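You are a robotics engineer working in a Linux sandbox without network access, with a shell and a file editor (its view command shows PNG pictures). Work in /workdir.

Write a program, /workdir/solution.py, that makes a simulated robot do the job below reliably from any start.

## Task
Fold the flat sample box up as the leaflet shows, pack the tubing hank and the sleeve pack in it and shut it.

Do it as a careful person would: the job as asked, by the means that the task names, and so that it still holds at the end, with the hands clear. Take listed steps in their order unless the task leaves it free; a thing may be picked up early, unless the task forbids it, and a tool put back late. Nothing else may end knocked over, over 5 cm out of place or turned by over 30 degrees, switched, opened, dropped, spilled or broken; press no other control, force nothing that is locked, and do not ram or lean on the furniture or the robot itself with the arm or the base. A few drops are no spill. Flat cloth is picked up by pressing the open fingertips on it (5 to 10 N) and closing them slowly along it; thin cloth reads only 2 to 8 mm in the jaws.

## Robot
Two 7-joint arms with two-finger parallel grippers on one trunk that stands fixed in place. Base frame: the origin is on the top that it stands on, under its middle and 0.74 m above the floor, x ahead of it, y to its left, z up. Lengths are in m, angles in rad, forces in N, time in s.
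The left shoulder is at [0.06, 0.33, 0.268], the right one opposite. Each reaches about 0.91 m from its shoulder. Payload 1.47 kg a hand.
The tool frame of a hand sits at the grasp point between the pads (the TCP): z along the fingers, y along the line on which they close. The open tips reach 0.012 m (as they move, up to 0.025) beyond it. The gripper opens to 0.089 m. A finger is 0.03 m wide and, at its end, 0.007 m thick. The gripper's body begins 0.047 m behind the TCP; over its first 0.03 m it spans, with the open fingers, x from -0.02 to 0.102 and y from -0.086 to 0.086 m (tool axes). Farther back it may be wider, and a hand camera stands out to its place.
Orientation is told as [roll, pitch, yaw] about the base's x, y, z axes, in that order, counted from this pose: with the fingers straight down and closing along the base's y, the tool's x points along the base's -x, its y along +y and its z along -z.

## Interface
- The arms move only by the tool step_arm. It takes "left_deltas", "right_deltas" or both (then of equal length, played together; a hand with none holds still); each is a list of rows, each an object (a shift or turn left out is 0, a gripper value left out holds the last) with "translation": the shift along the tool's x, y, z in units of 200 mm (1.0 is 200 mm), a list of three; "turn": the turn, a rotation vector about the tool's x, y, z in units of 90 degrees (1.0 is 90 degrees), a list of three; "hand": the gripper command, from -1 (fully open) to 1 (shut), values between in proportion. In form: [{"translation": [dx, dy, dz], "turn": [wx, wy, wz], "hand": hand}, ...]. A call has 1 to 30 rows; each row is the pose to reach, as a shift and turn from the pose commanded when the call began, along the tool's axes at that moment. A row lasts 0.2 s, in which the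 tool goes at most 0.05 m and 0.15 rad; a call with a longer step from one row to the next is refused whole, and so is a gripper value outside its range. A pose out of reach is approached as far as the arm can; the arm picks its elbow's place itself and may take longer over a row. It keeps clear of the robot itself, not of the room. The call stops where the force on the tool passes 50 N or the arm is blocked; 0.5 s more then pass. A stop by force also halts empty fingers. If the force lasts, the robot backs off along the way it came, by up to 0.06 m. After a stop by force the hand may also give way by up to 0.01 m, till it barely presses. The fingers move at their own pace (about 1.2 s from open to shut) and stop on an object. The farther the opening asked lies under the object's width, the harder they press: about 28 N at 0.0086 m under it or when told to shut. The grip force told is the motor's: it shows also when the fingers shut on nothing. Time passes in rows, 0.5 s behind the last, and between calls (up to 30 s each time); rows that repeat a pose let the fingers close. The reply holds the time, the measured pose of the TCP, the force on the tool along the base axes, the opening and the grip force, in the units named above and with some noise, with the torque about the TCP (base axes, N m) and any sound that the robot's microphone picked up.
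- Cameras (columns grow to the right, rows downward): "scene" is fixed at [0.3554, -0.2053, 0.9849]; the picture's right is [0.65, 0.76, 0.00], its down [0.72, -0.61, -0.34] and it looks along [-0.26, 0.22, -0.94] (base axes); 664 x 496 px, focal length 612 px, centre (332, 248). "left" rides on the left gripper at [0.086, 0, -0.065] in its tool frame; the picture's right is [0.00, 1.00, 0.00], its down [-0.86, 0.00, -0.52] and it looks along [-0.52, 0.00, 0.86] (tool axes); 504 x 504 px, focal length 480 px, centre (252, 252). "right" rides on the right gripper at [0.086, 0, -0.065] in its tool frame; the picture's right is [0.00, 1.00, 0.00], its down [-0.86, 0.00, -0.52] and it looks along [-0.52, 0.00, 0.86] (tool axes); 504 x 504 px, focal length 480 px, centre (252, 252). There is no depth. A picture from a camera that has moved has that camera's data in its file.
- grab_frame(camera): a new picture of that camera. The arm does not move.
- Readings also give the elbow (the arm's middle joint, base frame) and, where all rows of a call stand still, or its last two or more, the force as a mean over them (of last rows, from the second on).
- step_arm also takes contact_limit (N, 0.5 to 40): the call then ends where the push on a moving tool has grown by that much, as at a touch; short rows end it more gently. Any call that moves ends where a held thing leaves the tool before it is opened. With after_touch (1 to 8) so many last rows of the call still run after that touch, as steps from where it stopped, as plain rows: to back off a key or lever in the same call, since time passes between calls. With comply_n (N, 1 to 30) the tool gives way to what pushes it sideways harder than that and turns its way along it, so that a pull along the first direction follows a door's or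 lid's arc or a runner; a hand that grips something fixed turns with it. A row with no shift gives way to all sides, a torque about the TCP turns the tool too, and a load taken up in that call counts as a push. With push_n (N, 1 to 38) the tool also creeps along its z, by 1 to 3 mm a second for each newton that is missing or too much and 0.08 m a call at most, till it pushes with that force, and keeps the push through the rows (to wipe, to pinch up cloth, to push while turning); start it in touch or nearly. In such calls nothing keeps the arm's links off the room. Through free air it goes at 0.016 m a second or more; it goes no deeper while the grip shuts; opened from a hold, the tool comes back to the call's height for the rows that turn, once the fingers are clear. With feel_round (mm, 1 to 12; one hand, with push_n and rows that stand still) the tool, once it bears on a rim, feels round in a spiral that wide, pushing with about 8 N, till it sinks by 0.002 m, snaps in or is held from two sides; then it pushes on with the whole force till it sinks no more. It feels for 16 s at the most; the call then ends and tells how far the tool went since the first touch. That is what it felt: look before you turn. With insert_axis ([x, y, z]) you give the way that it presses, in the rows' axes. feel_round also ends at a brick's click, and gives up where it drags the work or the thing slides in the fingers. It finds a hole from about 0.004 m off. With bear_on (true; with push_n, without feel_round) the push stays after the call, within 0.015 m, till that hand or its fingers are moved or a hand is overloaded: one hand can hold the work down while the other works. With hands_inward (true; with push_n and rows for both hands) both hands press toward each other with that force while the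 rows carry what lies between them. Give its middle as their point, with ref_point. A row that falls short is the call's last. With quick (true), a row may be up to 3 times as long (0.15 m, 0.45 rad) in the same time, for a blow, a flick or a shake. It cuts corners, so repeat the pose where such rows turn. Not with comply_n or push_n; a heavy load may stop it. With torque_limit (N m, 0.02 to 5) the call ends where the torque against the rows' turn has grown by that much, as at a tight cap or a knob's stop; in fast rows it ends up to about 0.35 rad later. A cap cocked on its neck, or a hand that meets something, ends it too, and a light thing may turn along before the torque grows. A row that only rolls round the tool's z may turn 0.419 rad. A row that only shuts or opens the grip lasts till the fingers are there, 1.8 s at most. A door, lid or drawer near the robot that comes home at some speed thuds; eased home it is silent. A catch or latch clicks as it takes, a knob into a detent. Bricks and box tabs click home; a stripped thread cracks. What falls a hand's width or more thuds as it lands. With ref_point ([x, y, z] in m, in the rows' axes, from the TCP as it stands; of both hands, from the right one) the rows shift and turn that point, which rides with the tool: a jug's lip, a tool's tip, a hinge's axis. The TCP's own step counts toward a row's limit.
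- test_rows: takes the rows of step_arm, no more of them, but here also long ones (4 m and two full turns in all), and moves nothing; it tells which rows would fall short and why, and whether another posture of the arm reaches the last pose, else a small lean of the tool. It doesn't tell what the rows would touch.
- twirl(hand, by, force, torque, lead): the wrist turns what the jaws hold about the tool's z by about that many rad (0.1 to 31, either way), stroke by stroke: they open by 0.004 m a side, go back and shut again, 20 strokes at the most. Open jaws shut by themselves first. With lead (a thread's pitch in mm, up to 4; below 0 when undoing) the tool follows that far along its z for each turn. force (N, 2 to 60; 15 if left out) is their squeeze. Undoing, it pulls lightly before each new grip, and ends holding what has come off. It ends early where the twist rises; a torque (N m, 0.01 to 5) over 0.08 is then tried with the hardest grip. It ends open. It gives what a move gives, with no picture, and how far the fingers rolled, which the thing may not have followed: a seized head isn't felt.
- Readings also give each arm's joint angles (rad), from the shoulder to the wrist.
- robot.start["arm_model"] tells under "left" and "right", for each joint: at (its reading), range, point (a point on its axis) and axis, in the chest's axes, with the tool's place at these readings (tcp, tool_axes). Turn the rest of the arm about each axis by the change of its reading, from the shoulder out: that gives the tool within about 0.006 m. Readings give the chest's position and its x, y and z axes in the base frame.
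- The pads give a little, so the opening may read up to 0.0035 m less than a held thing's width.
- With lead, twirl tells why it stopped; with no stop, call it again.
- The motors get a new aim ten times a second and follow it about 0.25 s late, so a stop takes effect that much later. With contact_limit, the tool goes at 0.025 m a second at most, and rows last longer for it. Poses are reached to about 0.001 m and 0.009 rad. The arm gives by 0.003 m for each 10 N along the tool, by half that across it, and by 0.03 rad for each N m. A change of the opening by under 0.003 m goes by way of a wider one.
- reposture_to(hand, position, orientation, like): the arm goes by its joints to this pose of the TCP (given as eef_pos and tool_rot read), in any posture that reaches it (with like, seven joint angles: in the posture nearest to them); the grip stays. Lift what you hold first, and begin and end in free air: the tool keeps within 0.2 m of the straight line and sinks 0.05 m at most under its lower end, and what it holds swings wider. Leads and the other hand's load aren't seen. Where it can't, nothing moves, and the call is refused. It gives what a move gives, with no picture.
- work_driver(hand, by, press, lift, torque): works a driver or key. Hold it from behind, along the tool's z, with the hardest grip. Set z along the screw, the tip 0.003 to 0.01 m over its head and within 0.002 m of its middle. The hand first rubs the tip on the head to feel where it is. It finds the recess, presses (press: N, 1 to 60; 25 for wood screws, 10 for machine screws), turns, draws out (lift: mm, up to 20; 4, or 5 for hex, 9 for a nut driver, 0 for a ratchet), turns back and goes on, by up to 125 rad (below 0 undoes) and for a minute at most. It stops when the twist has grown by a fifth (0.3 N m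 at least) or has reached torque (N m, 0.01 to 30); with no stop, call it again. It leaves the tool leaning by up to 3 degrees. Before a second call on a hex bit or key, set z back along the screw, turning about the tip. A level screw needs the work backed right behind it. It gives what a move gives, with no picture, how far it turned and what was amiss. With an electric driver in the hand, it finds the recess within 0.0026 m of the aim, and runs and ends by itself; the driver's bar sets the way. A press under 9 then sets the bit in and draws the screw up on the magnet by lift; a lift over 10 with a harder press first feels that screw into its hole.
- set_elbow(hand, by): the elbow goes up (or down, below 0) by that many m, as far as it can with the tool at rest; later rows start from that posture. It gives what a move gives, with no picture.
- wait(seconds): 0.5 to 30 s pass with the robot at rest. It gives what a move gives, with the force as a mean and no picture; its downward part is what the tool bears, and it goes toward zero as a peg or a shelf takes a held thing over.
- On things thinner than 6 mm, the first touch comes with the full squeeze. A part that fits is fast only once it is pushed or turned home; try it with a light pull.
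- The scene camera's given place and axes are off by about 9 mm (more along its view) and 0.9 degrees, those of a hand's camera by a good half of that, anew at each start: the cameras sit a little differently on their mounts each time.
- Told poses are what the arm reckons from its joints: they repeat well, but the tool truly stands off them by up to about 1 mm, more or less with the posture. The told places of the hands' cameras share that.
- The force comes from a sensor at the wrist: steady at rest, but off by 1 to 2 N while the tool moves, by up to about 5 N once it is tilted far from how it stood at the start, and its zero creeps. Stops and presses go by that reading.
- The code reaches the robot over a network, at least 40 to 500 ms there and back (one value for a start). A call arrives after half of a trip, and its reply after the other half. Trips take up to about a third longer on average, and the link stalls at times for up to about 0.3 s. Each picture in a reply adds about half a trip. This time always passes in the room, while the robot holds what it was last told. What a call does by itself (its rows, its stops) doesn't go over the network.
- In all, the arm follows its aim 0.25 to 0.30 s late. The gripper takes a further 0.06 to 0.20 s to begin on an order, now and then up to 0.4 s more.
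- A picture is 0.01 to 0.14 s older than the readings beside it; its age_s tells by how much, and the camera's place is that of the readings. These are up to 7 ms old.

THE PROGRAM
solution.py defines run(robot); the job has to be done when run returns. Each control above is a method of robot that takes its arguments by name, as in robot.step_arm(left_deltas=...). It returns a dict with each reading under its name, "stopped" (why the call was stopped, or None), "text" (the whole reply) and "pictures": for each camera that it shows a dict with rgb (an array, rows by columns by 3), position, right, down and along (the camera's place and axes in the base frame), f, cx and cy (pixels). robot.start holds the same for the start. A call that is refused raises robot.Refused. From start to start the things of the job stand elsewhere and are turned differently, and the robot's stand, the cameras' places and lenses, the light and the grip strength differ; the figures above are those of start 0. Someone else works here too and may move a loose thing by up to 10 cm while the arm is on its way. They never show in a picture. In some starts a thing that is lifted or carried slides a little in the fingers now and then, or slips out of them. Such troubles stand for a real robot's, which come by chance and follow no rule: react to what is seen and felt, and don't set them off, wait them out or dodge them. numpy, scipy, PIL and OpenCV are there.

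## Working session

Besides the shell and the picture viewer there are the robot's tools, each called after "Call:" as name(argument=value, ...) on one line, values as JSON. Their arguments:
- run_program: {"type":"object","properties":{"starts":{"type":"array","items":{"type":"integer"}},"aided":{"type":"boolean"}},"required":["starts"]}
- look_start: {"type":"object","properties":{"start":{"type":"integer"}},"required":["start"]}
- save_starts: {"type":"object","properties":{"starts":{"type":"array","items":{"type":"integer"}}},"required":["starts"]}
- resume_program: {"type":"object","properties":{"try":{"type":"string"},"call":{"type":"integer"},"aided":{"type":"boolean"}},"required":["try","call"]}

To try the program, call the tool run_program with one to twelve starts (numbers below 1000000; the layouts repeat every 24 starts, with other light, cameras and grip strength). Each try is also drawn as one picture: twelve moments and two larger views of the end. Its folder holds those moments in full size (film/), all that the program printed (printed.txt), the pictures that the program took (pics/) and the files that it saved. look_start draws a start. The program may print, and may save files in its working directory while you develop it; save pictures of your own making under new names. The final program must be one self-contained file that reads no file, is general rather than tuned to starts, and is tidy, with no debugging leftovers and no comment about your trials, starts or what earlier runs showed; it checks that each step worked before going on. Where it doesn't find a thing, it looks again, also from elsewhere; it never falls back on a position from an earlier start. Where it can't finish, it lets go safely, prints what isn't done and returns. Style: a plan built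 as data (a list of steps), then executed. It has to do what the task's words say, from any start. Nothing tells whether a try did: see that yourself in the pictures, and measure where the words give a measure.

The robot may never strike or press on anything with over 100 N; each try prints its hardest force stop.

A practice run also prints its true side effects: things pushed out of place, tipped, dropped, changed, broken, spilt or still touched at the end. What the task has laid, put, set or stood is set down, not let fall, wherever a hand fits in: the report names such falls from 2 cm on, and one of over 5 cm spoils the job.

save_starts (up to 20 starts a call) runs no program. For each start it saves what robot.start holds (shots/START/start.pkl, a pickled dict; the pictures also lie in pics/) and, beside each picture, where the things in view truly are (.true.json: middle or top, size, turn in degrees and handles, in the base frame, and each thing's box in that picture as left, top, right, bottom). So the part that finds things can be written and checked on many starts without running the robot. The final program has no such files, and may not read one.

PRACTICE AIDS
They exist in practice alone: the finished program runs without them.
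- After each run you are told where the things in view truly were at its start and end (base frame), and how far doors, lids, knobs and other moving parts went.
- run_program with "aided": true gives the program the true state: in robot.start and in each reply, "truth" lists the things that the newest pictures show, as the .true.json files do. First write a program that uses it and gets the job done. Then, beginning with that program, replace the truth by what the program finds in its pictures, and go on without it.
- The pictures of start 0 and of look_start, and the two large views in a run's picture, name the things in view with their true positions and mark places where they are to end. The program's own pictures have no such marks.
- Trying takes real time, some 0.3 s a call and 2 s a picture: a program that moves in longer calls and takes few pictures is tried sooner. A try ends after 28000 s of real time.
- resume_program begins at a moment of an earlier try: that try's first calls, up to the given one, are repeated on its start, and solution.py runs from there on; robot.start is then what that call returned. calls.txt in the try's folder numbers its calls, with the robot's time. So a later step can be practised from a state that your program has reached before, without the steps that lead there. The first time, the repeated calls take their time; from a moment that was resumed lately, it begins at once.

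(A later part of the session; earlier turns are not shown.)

Call:
resume_program(try="runs/079_start4", call=464, aided=true)

```text
start 4: the program ran to its end; ended at 1027 s after 40 calls; force stops 0; side effects: none; picture: runs/086_start4/film.png
truly, at the start (base frame, m): flat sample box middle [0.165, -0.039, 0.002], turned 110.0 degrees; tubing hank middle [0.261, -0.258, 0.009], turned 168.0 degrees; flat sample box inside top [0.164, -0.04, 0.003], turned 110.0 degrees; sleeve pack middle [0.207, 0.204, 0.013], turned -92.0 degrees; flat sample box inner wall middle [0.286, 0.006, 0.002], turned to 0.0 degrees (shut 90.0, open 0.0); flat sample box wall top middle [0.265, -0.002, 0.002], turned to -0.0 degrees (shut 90.0, open 0.0); flat sample box front wall middle [0.244, -0.01, 0.002], turned to -0.0 degrees (shut 90.0, open 0.0); flat sample box right front ear middle [0.21, 0.085, 0.002], turned to -0.0 degrees (shut 90.0, open 0.0); flat sample box left front ear middle [0.28, -0.104, 0.002], turned to -0.0 degrees (shut 90.0, open 0.0); flat sample box left side middle [0.2, -0.134, 0.002], turned to 0.0 degrees (shut 90.0, open 0.0); flat sample box right side middle [0.13, 0.056, 0.002], turned to 0.0 degrees (shut 90.0, open 0.0); flat sample box left back ear middle [0.122, -0.162, 0.002], turned to 0.0 degrees (shut 90.0, open 0.0)
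truly, at the end (base frame, m): flat sample box middle [0.209, -0.053, 0.002], turned -5.0 degrees; tubing hank middle [0.184, -0.048, 0.012], turned -127.0 degrees; flat sample box inside top [0.21, -0.051, 0.003], turned -5.0 degrees; sleeve pack middle [0.256, -0.055, 0.016], turned 85.0 degrees; flat sample box lid middle [0.21, -0.046, 0.04], turned to 93.7 degrees (shut 90.0, open 0.0); flat sample box back wall middle [0.215, 0.012, 0.021], turned to 86.8 degrees (shut 90.0, open 0.0); flat sample box wall top middle [0.204, -0.114, 0.041], turned to 88.7 degrees (shut 90.0, open 0.0); flat sample box right lid wing middle [0.286, -0.055, 0.026], turned to 92.6 degrees (shut 90.0, open 0.0); flat sample box right side middle [0.29, -0.06, 0.021], turned to 92.0 degrees (shut 90.0, open 0.0); flat sample box left back ear middle [0.156, 0.013, 0.021], turned to 89.3 degrees (shut 90.0, open 0.0); flat sample box right back ear middle [0.273, 0.003, 0.02], turned to 89.4 degrees (shut 90.0, open 0.0); flat sample box left lid wing middle [0.134, -0.041, 0.026], turned to 92.7 degrees (shut 90.0, open 0.0); flat sample box lid flap middle [0.205, -0.105, 0.024], turned to 85.6 degrees (shut 90.0, open 0.0); flat sample box left side middle [0.128, -0.045, 0.021], turned to 90.1 degrees (shut 90.0, open 0.0); flat sample box inner wall middle [0.204, -0.11, 0.022], turned to 90.3 degrees (shut 90.0, open 0.0); flat sample box front wall middle [0.204, -0.117, 0.021], turned to 89.2 degrees (shut 90.0, open 0.0)
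truly, parts that move: flat sample box inner wall turns from 90 (shut) to 0 (open) degrees: 0 at the start, 0 to 90.3 on the way, 90.3 at the end; flat sample box wall top turns from 90 (shut) to 0 (open) degrees: -0 at the start, -0 to 88.7 on the way, 88.7 at the end; flat sample box front wall turns from 90 (shut) to 0 (open) degrees: -0 at the start, -0 to 89.3 on the way, 89.2 at the end; flat sample box right front ear turns from 90 (shut) to 0 (open) degrees: -0 at the start, -0 to -0 on the way, -0 at the end; flat sample box left front ear turns from 90 (shut) to 0 (open) degrees: -0 at the start, -0 to -0 on the way, -0 at the end; flat sample box left side turns from 90 (shut) to 0 (open) degrees: 0 at the start, 0 to 90.1 on the way, 90.1 at the end; flat sample box right side turns from 90 (shut) to 0 (open) degrees: 0 at the start, 0 to 92 on the way, 92 at the end; flat sample box left back ear turns from 90 (shut) to 0 (open) degrees: 0 at the start, 0 to 90.1 on the way, 89.3 at the end
```

```bash
cd /workdir; tail -24 runs/086*/log.txt | sed -E 's/(FW|IW|LBE|LS|RBE|WT)=[0-9]+ //g' | cut -c1-110
```

```text
#479 990s | r [84.4 -60.3 35.8] e[6. 3.1 10.4] F[1.3 -1.8 27.7] g0.0
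#480 991s | l [-0.2 -18.6 53.7] e[-0.2 -0.4 0.4] F[-1.6 -0.7 1.3] g60.5
#481 993s | l [0.2 -21.7 57.2] e[0.2 -0.1 0.5] F[-0.2 -1. 0.8] g52.6
   SPY pic3 BW=85 FLAP=82 LW=94 LID=78 RS=92 RW=94 box=[-0.2  7.8] -3.5 t0
#482 995s | l [0.4 -22.3 53.4] e[0.4 -0.4 3.8] F[-1.6 0.4 9.2] g53.3
   SPY pic4 BW=85 FLAP=80 LW=94 LID=80 RS=92 RW=93 box=[-0.2  8.8] -3.5 t0
#483 997s | l [0.1 -24.2 55. ] e[0.1 -0.3 8.5] F[-2.6 4.2 18.9] g54.4
   SPY pic5 BW=85 FLAP=80 LW=94 LID=80 RS=92 RW=93 box=[-0.2  8.8] -3.5 t0
#484 1000s | l [0.5 -21.3 57. ] e[0.5 0.3 0.2] F[-0.6 -2.1 1.1] g52.6
   SPY pic6 BW=85 FLAP=87 LW=94 LID=79 RS=92 RW=93 box=[0.8 6.8] -4.5 t0
#485 1002s | l [0.5 -22.6 53.1] e[0.5 -0.8 3.6] F[-1.2 0. 8.5] g52.9
   SPY pic7 BW=85 FLAP=84 LW=94 LID=80 RS=92 RW=93 box=[0.8 6.8] -4.5 t0
#486 1004s | l [0.4 -24.1 54.7] e[0.4 -0.2 8.2] F[-3. 4. 18.6] g54.0
   SPY pic8 BW=85 FLAP=84 LW=94 LID=80 RS=92 RW=93 box=[0.8 6.8] -4.5 t0
#487 1007s | l [0.8 -21.9 56.9] e[0.8 -0.3 0.1] F[1.3 -2.5 1.1] g52.6
   SPY pic9 BW=85 FLAP=91 LW=94 LID=79 RS=92 RW=93 box=[1.8 4.8] -5.5 t0
#488 1009s | l [0.5 -22.4 51.2] e[0.5 -0.6 1.6] F[0. -2.9 2.7] g52.9
   SPY pic10 BW=85 FLAP=90 LW=93 LID=82 RS=92 RW=93 box=[1.8 4.8] -5.5 t0
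#489 1011s | l [0.7 -23.4 47.1] e[0.7 0.5 0.6] F[-0.1 -0.8 2.6] g51.8
   SPY pic11 BW=86 FLAP=90 LW=93 LID=86 RS=92 RW=93 box=[1.8 4.8] -5.5 t0
#490 1016s | l [0.7 -54.9 57.8] e[0.7 0.4 -0. ] F[0.1 0.1 0.2] g51.8
#491 1018s | l [0.2 55.1 127.2] e[0.2 0.5 -0.6] F[-0.2 0. 0. ] g51.8
#492 1021s | l [0.4 55.5 207.2] e[0.3 0.4 0.1] F[0.1 0.2 0.1] g51.8 | r [83.4 -66.5 207. ] e[-0.4 -0.2 -0.2] F
   SPY pic12 BW=87 FLAP=86 LW=93 LID=94 RS=92 RW=93 box=[0.8 4.8] -5.5 t0
```

```bash
cd /workdir && wc dev/*.py && ls runs | tail -20
```

```text
   118    896   6450 dev/base.py
    10    131    832 dev/c1.py
    64    666   4059 dev/chk.py
   285   1545  12318 dev/core.py
   264   1397  11263 dev/core_old.py
    81    784   6508 dev/dbg.py
    44    474   3670 dev/dbg_old.py
    16     72    770 dev/e1.py
    28    186   1646 dev/e2.py
     9     50    528 dev/e3.py
    12    122    753 dev/e4.py
   268   1844  14846 dev/eyes.py
    62    290   4026 dev/fake.py
   318   2132  17047 dev/fold.py
   318   2132  17047 dev/fold_old.py
   318   2132  17047 dev/fold_old2.py
   497   3148  26439 dev/job.py
    26    194   1402 dev/kin.py
    46    533   2931 dev/lib1.py
    75    490   3681 dev/model.py
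     9     35    418 dev/mont.py
    12     30    678 dev/ortho.py
   160   1126   8118 dev/plan.py
   109    752   5342 dev/plan_old.py
     9     61    548 dev/s1.py
    49    375   3016 dev/steps.py
    18    120    983 dev/stub.py
    51    506   2950 dev/x1.py
    16    123    983 dev/x10.py
    13    128    937 dev/x11.py
    12    116    852 dev/x12.py
     8     71    563 dev/x13.py
    10     72    624 dev/x14.py
    22    223   1603 dev/x15.py
    37    339   2692 dev/x16.py
    13     73    538 dev/x17.py
    17    209   1350 dev/x18.py
   101    936   7155 dev/x19.py
    22    153   1191 dev/x2.py
    93    852   6530 dev/x20.py
    19    185   1394 dev/x21.py
    27    316   1909 dev/x3.py
    32    354   2254 dev/x4.py
    15    183   1060 dev/x5.py
    15    141   1018 dev/x6.py
    27    335   2125 dev/x7.py
    24    201   1637 dev/x8.py
    29    279   1927 dev/x9.py
    26    298   2071 dev/y1.py
    29    230   1863 dev/z1.py
    12     45    400 dev/z2.py
  3895  28085 217992 total
078_start22
078_start3
078_start5
078_start7
079_start0
079_start1
079_start17
079_start18
079_start2
079_start3
079_start4
079_start6
079_start8
080_start6
081_start4
082_start4
083_start4
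084_start4
085_start4
086_start4
```

```bash
cd /workdir && cat dev/job.py
```

```text
# ---------------------------------------------------------------- the job

@dataclass(frozen=True)
class Hold:
    """Shut fingers that hold the box down at a point of it, pushing a little toward azimuth brace."""
    hand: str
    x: float
    y: float
    axes: np.ndarray
    brace: float
    z: float = 3

    def tip(self, above=0):
        return [self.x, self.y, self.z + finger_drop(self.axes) + above]


@dataclass(frozen=True)
class Crease:
    """A crease at distance hinge toward azimuth az, its panel's length, and where along it and how turned the fingers work."""
    panel: str
    hand: str
    az: float
    hinge: float
    length: float
    along: float
    twist: float
    knee: float = 0   # how far on a second crease lies, which gives way once the first stands upright
    dwell: int = 4    # rows for which it is held folded over, to set it


@dataclass(frozen=True)
class Step:
    """What to do, where the box must lie for it, and the angles of the creases that show that it worked."""
    name: str
    act: object
    args: tuple = ()
    place: Frame = None
    angles: dict = field(default_factory=dict)


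HANDLES = {'front wall': ('right', -10, -60.5, 0), 'left side': ('right', -81.5, 0, -90), 'right side': ('left', 81.5, 0, -90)}
# Shutting: back wall, lid, the rear fingertip's distance from the lid's crease, the tool's lean, the gap, mm per row, rows to wait
SWEEP = [*[(back, 0, 92, 0, 76, 12, 0) for back in range(17, 89, 6)], *[(89, lid, 95, 0, 76, 10, 0) for lid in range(2, 36, 6)]]
CATCH = [*[(89, lid, 95, 0, 76, 5, 0) for lid in (40, 45, 50, 55)],
         (90, 60, 85, -6, 76, 5, 0), (90, 68, 70, -10, 76, 5, 3), (90, 69, 55, -6, 76, 3, 4), (90, 69, 43, -3, 76, 3, 4),
         (90, 70, 49.5, -6, 68, 3, 3), (90, 70, 57, -9, 60, 3, 3)]
TUCK = [(90, 70, 65, -12, 52, 3, 4), (90, 77, 62.5, -10, 52, 2, 2), (90, 82, 63, -5, 52, 2, 3)]
PRESS = [(90, 87, 65.5, 1, 52, 2, 0), (90, 90, 66, 4, 52, 2, 3), (90, 89, 95, 3, 52, 5, 0), (90, 90, 95, 3, 52, 1.5, 3),
         (90, 80, 95, 3, 52, 5, 0)]


class Job:
    def __init__(self, robot):
        self.robot = robot
        self.arms = Arms(robot)
        self.eyes = Eyes(robot, self.arms)
        self.box = None
        self.angles = {name: 0 for name in PANELS if name != 'floor'}
        self.things = {}
        self.packed = set()
        self.shunned = set()
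        self.doubted = None
        self.failures = 0
        D.job = self  # DEV

    # ---- carrying out a step

    def carry_out(self, step):
        for self.failures in range(6):
            if step.place:
                self.prepare(step)
            if self.attempt(step.act, *step.args, expect=step.angles) and self.shows(step.angles):
                self.doubted = None
                return
        raise Failed('six attempts did not do it')

    def attempt(self, act, *args, expect=None):
        """Does one thing, withdraws the hands and looks. Tells whether nothing went amiss."""
        log('ACT', act.__name__, *[getattr(a, 'panel', getattr(a, 'name', '')) for a in args])  # DEV
        worked = True
        try:
            act(self, *args)
        except (Failed, self.robot.Refused) as why:
            print(f'{act.__name__}: {why}')
            log('NOTE', act.__name__, str(why)[:150])  # DEV
            worked = False
        self.withdraw()
        if self.box:
            self.look(expect or {})
        return worked

    def shows(self, angles):
        return all(abs(self.angles[name] - angle) < 14 for name, angle in angles.items())

    def prepare(self, step):
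        """Gets loose things out of the way and the box to its place."""
        for _ in range(14):
            area = work_area(self.box, self.angles, step.place)
            in_the_way = [thing for thing, place in self.things.items()
                          if thing not in self.packed and thing not in step.args and in_area(area, thing, place)]
            if in_the_way:
                self.attempt(Job.put_aside, in_the_way[0])
            elif not self.box.near(step.place, 8, 4):
                self.attempt(Job.move_box, step.place)
            else:
                return
        raise Failed('the box could not be brought to where the hands can work on it')

    # ---- moving about and looking

    def go(self, hand, *ways, **options):
        return self.arms.go({hand: list(ways)}, **options)

    def at(self, tip, axes, **options):
        return self.box.way(tip, axes, **options)

    def cruise(self, way):
        """That pose, high enough over the box to swing about."""
        z = max(140, box_points(self.angles)[:, 2].max() + 75, way.tip[2])
        return replace(way, tip=np.array([*way.tip[:2], z]), step=40, wait=0)

    def set_gaps(self, gaps):
        changes = {hand: [replace(self.arms.aim[hand], gap=gap, wait=0)] for hand, gap in gaps.items() if gap != self.arms.order[hand]}
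        if changes:
            self.arms.go(changes)

    def travel(self, ways):
        """Swings the hands to these poses, each as soon as the other is out of its way. A hand with none waits aside."""
        waiting = {hand: ways.get(hand, ASIDE[hand]) for hand in HANDS}
        for attempt in range(4):
            for hand in sorted(waiting, key=lambda hand: -apart(waiting[hand], self.arms.aim[OTHER[hand]])):
                aim, way = self.arms.aim[hand], waiting[hand]
                try:
                    if np.linalg.norm(aim.tip - way.tip) > 5 or np.abs(aim.axes - way.axes).max() > 0.05:
                        self.arms.swing(hand, way)
                    del waiting[hand]
                except self.robot.Refused as why:
                    log('NOTE refused', hand, str(why)[:120])  # DEV
                    if attempt:
                        self.go(hand, Way(aim.tip + [35, 0, 30] + SHOULDER[hand] * [0, 0.05, 0], attitude(azimuth(aim.axes[:, 0]))))
            if not waiting:
                return
        raise Failed('the arms found no way there')

    def approach(self, ways):
        """Brings the hands over their places of work and makes sure that the box still lies as it was seen."""
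        self.set_gaps({hand: way.gap for hand, way in ways.items()})
        self.travel({hand: self.cruise(way) for hand, way in ways.items()})
        self.confirm(next(iter(ways)))

    def confirm(self, hand):
        """A glance raises the alarm, unless a full look has just shown the same alarm to be false."""
        cleared = self.doubted and self.doubted.near(self.box, 3, 1.5)
        if not cleared and not self.eyes.confirms(self.eyes.view(hand), self.box, self.angles):
            self.doubted = self.box
            raise Failed('the box is no longer where it was seen')

    def lower(self, paths):
        if not self.arms.go(paths, contact_limit=10):
            raise Failed('the fingers came down on something')

    def withdraw(self):
        """Lets go, takes the strain off fingers that press without dragging the card, and lifts the hands."""
        arms = self.arms
        self.set_gaps({hand: min(arms.gap(hand) + 14, FULL_GAP) for hand in HANDS if arms.holds(hand)})
        for aside in (0, 50, 50):
            eased = {hand: Way(arms.measured(hand).tip + UP, arms.aim[hand].axes, step=4) for hand in HANDS}
            high = {hand: self.cruise(way).shifted([0, math.copysign(aside, SHOULDER[hand][1]), 0]) for hand, way in eased.items()}
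            paths = {hand: [way, way.shifted(20 * UP, step=15), high[hand].shifted(
                         max(0, 35 - apart(*high.values())) * heading(azimuth(way.tip - eased[OTHER[hand]].tip)))]
                     for hand, way in eased.items() if aside or way.tip[2] < high[hand].tip[2] - 5}
            with contextlib.suppress(Failed):
                if not paths or arms.go(paths):
                    return
        raise Failed('the hands could not be lifted off the work')

    def views(self, ways):
        self.travel(ways)
        self.set_gaps(dict.fromkeys(ways, FULL_GAP))
        return [self.eyes.view(hand) for hand in ways]

    def note_things(self, views):
        for thing in THINGS:
            place = self.eyes.find(views, thing, self.things.get(thing))
            if place:
                self.things[thing] = place

    def survey(self):
        """Finds the blank and the things, and learns from views all round how the cameras sit on the hands."""
        views = self.views(ASIDE)
        for ways in (*ACROSS, AT_BOX):
            views += self.views(ways)
        self.box = self.eyes.calibrate(views)
        if not self.box:
            raise Failed('the blank is nowhere to be seen')
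        self.note_things(views)
        for thing in set(THINGS) - set(self.things):
            self.seek(thing)

    def look(self, expect):
        views = []
        for ways in (AT_BOX, *ACROSS, ASIDE):
            views += self.views(ways)
            seen = self.eyes.follow(views, self.box, self.angles, expect)
            if seen:
                self.box, self.angles = seen
                self.note_things(views)
                return
        raise Failed('the box is nowhere to be seen')

    def seek(self, thing):
        """Looks for a thing near where it was last seen, from one place after another, and at last for it anywhere."""
        last, views, place = self.things.get(thing), [], None
        side = 'right' if last and last.y < 0 else 'left'
        for ways in ({side: ASIDE[side]}, AT_BOX, ASIDE, FARTHER_OUT, *ACROSS):
            if not place:
                views += self.views(ways)
                place = last and self.eyes.find(views[-len(ways):], thing, last)
        place = place or self.eyes.find(views, thing)
        if not place:
            raise Failed(f'the {thing.name} is nowhere to be seen')
        self.things[thing] = place
        return place

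    # ---- moving the box

    def move_box(self, goal):
        walls = [panel for panel in HANDLES if self.angles[panel] > 75]
        if walls:
            self.slide_box(*HANDLES[walls[0]], goal)
        else:
            self.drag_blank(goal)

    def drag_blank(self, goal):
        paths, end = plan_drag(self.box, goal)
        self.approach({hand: replace(path[0], gap=0) for hand, path in paths.items()})
        self.arms.go({hand: [path[0].shifted(45 * UP)] for hand, path in paths.items()})
        self.lower({hand: [path[0].shifted(4 * UP, wait=2)] for hand, path in paths.items()})
        for hand in HANDS:
            self.arms.tare(hand)
        self.arms.go({hand: [path[0].shifted(-UP, step=2, wait=1)] for hand, path in paths.items()})
        self.arms.press(dict.fromkeys(HANDS, 7 * UP))
        self.box = end
        self.arms.go({hand: [way.shifted(self.arms.aim[hand].tip - path[0].tip) for way in path] for hand, path in paths.items()})

    def slide_box(self, hand, x, y, cam, goal):
        """Pinches a standing wall and slides the box by it."""
        start, axes = self.box, attitude(cam)
        self.approach({hand: self.at([x, y, 14], axes, gap=28)})
        self.go(hand, self.at([x, y, 60], axes))
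        self.lower({hand: [self.at([x, y, 14], axes)]})
        self.go(hand, self.at([x, y, 14], axes, gap=0))
        if self.arms.gap(hand) < 1:
            raise Failed('the fingers missed the wall')
        self.box = goal
        self.go(hand, *[start.toward(goal, t).way([x, y, 14], axes, step=12) for t in np.linspace(0, 1, 10)], holding=True)
        self.go(hand, self.at([x, y, 14], axes, gap=28))

    # ---- folding

    def begin(self, hand, way, hold, newtons=33, brace=8):
        """Brings one hand over its work and holds the box down with the other."""
        self.approach({hand: way, hold.hand: self.at(hold.tip(), hold.axes, gap=0)})
        self.go(hold.hand, self.at(hold.tip(45), hold.axes))
        self.lower({hold.hand: [self.at(hold.tip(4), hold.axes, wait=2)]})
        self.arms.tare(hold.hand)
        self.go(hold.hand, self.at(hold.tip(-3), hold.axes, step=2, wait=1))
        self.arms.press({hold.hand: newtons * UP - brace * heading(self.box.yaw + hold.brace)})
        self.confirm(hand)

    def beside(self, crease):
        """Gives waypoints by the fingers' distance from the crease and their height over the table."""
        out, axes = heading(crease.az), attitude(crease.az + crease.twist)
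        offset = out * (crease.hinge + finger_reach(axes, out)) + heading(crease.az + 90) * crease.along
        return lambda u, z, **options: self.at(offset + out * u + UP * z, axes, gap=0, **options)

    def lift_edge(self, crease):
        """Bears on the edge of a flat panel and takes it up by friction, till its crease is broken."""
        hand, length, at, outward = crease.hand, crease.length, self.beside(crease), heading(self.box.yaw + crease.az)
        self.go(hand, at(length + 7, 70), at(length + 7, 8), at(length + 7, 2.5, step=3, wait=2))
        self.arms.tare(hand)
        self.go(hand, at(length + 7, -1, step=1), at(length + 3, -1, step=4))
        on_table = self.arms.aim[hand].tip[0] < TABLE_REACH - 10
        if not on_table:
            self.go(hand, at(length + 3, -4, step=0.75, wait=2))
            on_table = self.arms.force(hand)[2] > 5
        z = -1 if on_table else -4   # beyond the table's edge the card droops
        self.go(hand, at(length + 3, z, step=3), at(length - 2, z, step=2, wait=2))
        self.arms.press({hand: 16 * outward + 3 * on_table * UP, OTHER[hand]: 33 * UP - 8 * outward})
        start = self.arms.aim[hand]
        surplus = self.arms.force(hand) @ outward - 11.5 - 1.5 * self.failures if crease.knee else 0   # it would buckle the knee
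        self.go(hand, *[start.shifted((length * (cos(a) - 1) + max(0, surplus) / 2.3 * min(1, (a - 3) / 6)) * outward + length * sin(a) * UP,
                                      step=4) for a in range(3, 52, 3)])
        if np.linalg.norm(self.arms.force(hand)) < 1.8:
            raise Failed('the finger slid off the edge')

    def get_behind(self, crease, lifted):
        at, length = self.beside(crease), crease.length
        away = [at(length * cos(50) + 4, length * sin(50) + 3, step=5), at(length + 7, length * sin(50) + 3, step=15)]
        self.go(crease.hand, *(away if lifted else [at(length + 7, 70)]), at(length + 7, 5, step=20))

    def push_over(self, crease, angle):
        """Pushes a panel that stands up a little over to that angle, from where it springs back part of the way."""
        hand, length, at, arm = crease.hand, crease.length, self.beside(crease), 0.8 * crease.length
        ways = [at(length - 2, 5, step=10)]
        for a in range(25, 91, 13):
            ways.append(at(length * cos(a) + 1.5 * sin(a) - 4 + a / 30, np.clip(length * sin(a) - 9, 5, arm), step=8))
        for a in np.arange(angle, 95, -9)[::-1]:
            radius, height = arm - crease.knee, 1.5 + crease.knee
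            ways.append(at(radius * cos(a) + 1.5 * sin(a) - 1.5, height + radius * sin(a) - 1.5 * cos(a), step=4 if a < 140 else 1))
        self.go(hand, *ways[:-1], replace(ways[-1], wait=crease.dwell))
        if np.linalg.norm(self.arms.force(hand)) < 2:
            raise Failed('the finger slid off the panel')
        self.go(hand, at(5, arm + 3, step=15), at(length - 5, arm + 3, step=15), at(length, 70))

    def fold(self, crease, hold, angle):
        self.begin(crease.hand, self.beside(crease)(crease.length + 7, 0), hold)
        flat = crease.length * sin(self.angles[crease.panel]) < 10
        if flat:
            self.lift_edge(crease)
        if not crease.knee:
            holder = self.arms.aim[hold.hand]
            self.go(hold.hand, holder.shifted((self.arms.measured(hold.hand).tip - holder.tip) / 2, step=3))
        self.get_behind(crease, flat)
        self.push_over(crease, angle)

    def fold_ears(self, side, hold):
        """Sweeps both ears of a standing side round to its inner face, then sets the side upright again."""
        hand, axes = OTHER[hold.hand], attitude(90 - 90 * side)

        def at(end, a, z=5.5, step=15, wait=0):
            normal = np.array([side * cos(a), end * sin(a), 0])
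            return self.at(np.array([side * 81.5, end * 60.7, z]) + 28 * np.array([-side * sin(a), end * cos(a), 0])
                           + normal * (1.5 + finger_reach(axes, normal)), axes, step=step, gap=0, wait=wait)

        self.begin(hand, at(1, -62), hold, 17, 4)
        for end in (1, -1):
            self.go(hand, at(end, -62, 65, 40), *[at(end, a) for a in range(-62, 180, 15)], at(end, 180, step=5, wait=3),
                    *[at(end, a) for a in (150, 120, 90, 70)], at(end, 70, 65, 30))
        self.go(hand, *[self.at([side * x, 0, z], axes, step=step, wait=wait) for x, z, step, wait in (
            (120, 65, 40, 0), (120, 33, 40, 0), (108, 33, 10, 0), (96.5, 33, 3, 5), (106, 33, 3, 0), (115, 70, 40, 0))])

    def roll_in(self, hold, gap=29):
        """Takes the front wall between the open jaws, stands it up, pinches the inner wall down and presses its tabs home."""
        def astride(y, z, lean, **options):
            middle = np.array([-10, y + gap / 2 * cos(lean), z + gap / 2 * sin(lean)])
            return self.at(middle, attitude(0, lean, -90), gap=gap, **options)

        def at(y, z, **options):
            return self.at([-10, y, z], attitude(0), **options)

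        self.begin('right', astride(-150, 50, 55), hold)
        if self.angles['front wall'] < 75:
            self.arms.sounds = ''
            self.go('right', astride(-150, 50, 55), astride(-135, 28, 55), astride(-110, 26, 55, step=10), astride(-67, 27, 55, step=4, wait=2))
            self.go('right', *[astride(y, z, lean, step=2) for y, z, lean in ((-66.5, 24, 42), (-66, 20, 33), (-65.5, 15, 15), (-66, 14, 0))])
            if self.arms.gap('right') < gap + 3.5:   # else the inner wall has caught on the ears and props the jaws open
                self.go('right', astride(-67, 9, 0, step=1.5), astride(-67, 2, 0, step=1.5, wait=2))
                for opening, y in ((19, -57.5), (12, -60), (6, -60.5), (0, -60.5)):
                    self.go('right', at(y, 3.5, gap=opening, step=1.5, wait=4))
            if self.arms.gap('right') > 12:
                self.set_gaps({'right': FULL_GAP})
                raise Failed('the inner wall did not go down')
            self.box = self.box.moved(y=self.box.to_local(self.arms.measured('right').tip)[1] + 61)
            self.go('right', at(-61, 3.5, gap=36))
            self.go('right', at(-61, 80, step=12))
        self.go('right', at(-58, 80), at(-58, 60, gap=0, wait=3), at(-58, 47, step=4, wait=2), at(-58, 35, step=1, wait=4), at(-58, 70, step=10))
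        if 'click' not in self.arms.sounds:
            raise Failed('the tabs did not click home')

    def lift_lid(self, hold):
        """Pinches the standing flap and lifts the lid by it, so that a finger fits behind the lid afterwards."""
        def on_flap(back, up=9, pull=0, **options):
            return self.at(on_panel('lid', {'back wall': back}, [39, 220.5 + pull, up]), attitude(0, min(back, 36), -90), **options)

        rest = max(0, round(self.angles['back wall'] + 0.75 * self.angles['lid']))
        self.begin('left', on_flap(rest, 60, 7, gap=36), hold, 22, 0)
        self.go('left', on_flap(rest, 60, 7), on_flap(rest, 9, 7, step=15), on_flap(rest, gap=0, step=1, wait=4))
        if not self.arms.holds('left'):
            raise Failed('the fingers missed the flap')
        self.go('left', *[on_flap(a, pull=min(2.5, a / 4), step=10) for a in range(rest + 2, 58, 4)], on_flap(58, pull=2.5, step=5, wait=5))
        self.go('left', *[on_flap(a, step=15) for a in range(56, 23, -4)], on_flap(24, 9, 6, gap=36, step=1, wait=4), on_flap(24, 55, 6, step=15))

    def raise_back_wall(self, hold):
        """Gets a finger behind the lid and sweeps it up with the back wall."""
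        def behind(back, lid, step):
            axes, angles = attitude(90, 20, 90), {'back wall': back, 'lid': lid}
            if back + lid < 70:
                edge = on_panel('lid', angles, [58, 222, 0])
                corner = edge + min(25, (edge[2] - 3 - 31 * sin(20)) / cos(20)) * axes[:, 2]
            else:
                corner = on_panel('lid', angles, [58, 197, 0])
            return self.at(corner + 15.5 * axes[:, 0], axes, step=step, gap=0)

        first, outward = max(7, round(self.angles['back wall']) - 5), heading(self.box.yaw + 90)
        start = behind(first, 0, 40).shifted(24 * outward)
        self.begin('left', start, hold, 22, 0)
        self.go('left', start, *[behind(a, 0, 12) for a in range(first, 90, 5)], behind(90, 0, 12), replace(behind(90, 6, 8), wait=3),
                *[behind(a, 0, 20) for a in range(90, 24, -10)], behind(30, 0, 20).shifted(30 * outward))

    def shut_lid(self, hold):
        """With the jaws open across the lid, the rear finger folds it down while the front one tucks the flap in."""
        def astride(back, lid, along, lean, gap, step=40, wait=0):
            axes, angles = attitude(180, lean, 90), {'back wall': back, 'lid': lid}
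            if back + lid + lean < 90:
                rear = on_panel('lid', angles, [0, 222, 0]) + (118 - along) * axes[:, 2]
            else:
                rear = on_panel('lid', angles, [0, 103 + along, 0])
            return self.at(rear - gap / 2 * axes[:, 1] + shortening(gap) * axes[:, 2], axes, gap=gap, step=step, wait=wait)

        back, lid = self.angles['back wall'] - 8, max(0, self.angles['lid'] - 8)
        start = astride(back, lid, *SWEEP[0][2:5]).shifted(8 * heading(self.box.yaw + 90))
        self.begin('left', start, hold, 28, 5)
        self.arms.tare('left')
        self.go('left', start, *[astride(row[0], max(lid, row[1]), *row[2:]) for row in SWEEP if row[0] > back + 2])
        if not self.go('left', *[astride(*row) for row in CATCH], contact_limit=16):
            raise Failed('the lid caught on something')
        for _ in range(3):
            self.go('left', *[astride(*row) for row in TUCK])
            if self.arms.force('left')[2] < 10:
                break
            self.box = self.box.moved(y=3)   # the flap's edge stands on the front wall: push it farther in
        else:
            raise Failed('the flap would not go in behind the front wall')
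        self.go('left', *[astride(*row) for row in PRESS])
        self.go('left', self.arms.aim['left'].shifted(110 * heading(self.box.yaw + 90) + 70 * UP, step=25, wait=0))

    # ---- the things

    def obstacles(self, thing):
        box = self.box.to_base(box_points({name: 90 if angle > 78 else angle for name, angle in self.angles.items()}))
        others = [place.to_base(other.points()) for other, place in self.things.items() if other is not thing]
        return cKDTree(np.concatenate([box[box[:, 2] > 5], *others]))

    def floor_under(self, place):
        return 3 * bool((np.abs(self.box.to_local([place.x, place.y, 0])[:2]) < (80, 62)).all())

    def put_aside(self, thing):
        source = self.seek(thing)
        spare = [place for place in SPARE_PLACES if not any(place.near(at, 12 if other is thing else 105) for other, at in self.things.items())]
        for side, grips in itertools.product((1, -1), (thing.grips, thing.awkward_grips)):
            for place in [place for place in spare if side * place.y * source.y >= 0]:
                plan = plan_carry(thing.turned(source), [place.moved(yaw=a) for a in (0, 180)], grips, self.obstacles(thing), self.shunned)
                if plan:
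                    return self.carry(thing, *plan)
        raise Failed(f'no hand can take the {thing.name}')

    def pack(self, thing, x, y, yaws):
        goals = [self.box.moved(x, y, yaw) for yaw in yaws]
        plan = plan_carry(thing.turned(self.seek(thing)), goals, thing.grips, self.obstacles(thing), self.shunned)
        if not plan:
            self.put_aside(thing)
            raise Failed(f'the {thing.name} had to be laid where a hand can take it to the box')
        self.carry(thing, *plan)
        self.withdraw()
        place = self.eyes.find(self.views(AT_BOX), thing, goals[0])
        if not place or not place.near(goals[0], 12):
            raise Failed(f'the {thing.name} does not lie in its place in the box')
        self.packed.add(thing)

    def carry(self, thing, hand, grip, lean, source, goal, clear):
        log('NOTE carry', hand, grip, lean, round(source.yaw), round(goal.yaw), round(clear))  # DEV
        self.set_gaps({hand: grip.opening})
        self.shunned.add((hand, grip, lean))   # till the arm has shown that it can take this pose
        self.travel({hand: self.cruise(grip.way(source, lean))})
        self.go(hand, grip.way(source, lean, 95 - 1.5 * lean))   # from there the camera has it in the middle of its picture
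        seen = self.eyes.find([self.eyes.view(hand)], thing, source)
        source = seen and thing.like(seen, source)
        if not source:
            raise Failed(f'the {thing.name} is no longer where it was seen')
        taken = grip.way(source, lean, self.floor_under(source))
        self.go(hand, taken.shifted(40 * UP))
        self.lower({hand: [replace(taken, wait=1)]})
        self.shunned.clear()
        self.go(hand, replace(taken, gap=grip.width - 8))
        width = self.arms.gap(hand)
        if abs(width - grip.width + 1) > 5:
            raise Failed(f'the fingers did not get the {thing.name}')
        line = self.eyes.top_line(hand, thing)
        laid = replace(grip, askew=0).way(goal, lean, self.floor_under(goal))
        arc = round_shoulder(hand, taken.shifted(clear * UP), laid.shifted(clear * UP))
        for leg, way_back in (([replace(arc[0], step=10, wait=3)], []), (arc, arc[::-1])):
            self.go(hand, *leg, holding=True)
            if not self.arms.holds(hand):
                raise Failed(f'the {thing.name} slipped out of the fingers')
            if self.eyes.shift_of(hand, thing, line) > 30 or self.arms.gap(hand) < width - 2:
                self.set_down(hand, grip, [way.shifted(20 * UP) for way in way_back], taken)
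                raise Failed(f'the {thing.name} slid in the fingers')
        self.set_down(hand, grip, [], laid)
        self.things[thing] = goal

    def set_down(self, hand, grip, ways, place):
        self.go(hand, *ways, replace(place, tip=np.array([*place.tip[:2], min(self.arms.aim[hand].tip[2], place.tip[2] + 55)]), step=15), holding=True)
        self.go(hand, place.shifted(0.5 * UP, wait=1), holding=True, contact_limit=6)
        self.set_gaps({hand: grip.width + 9})
```

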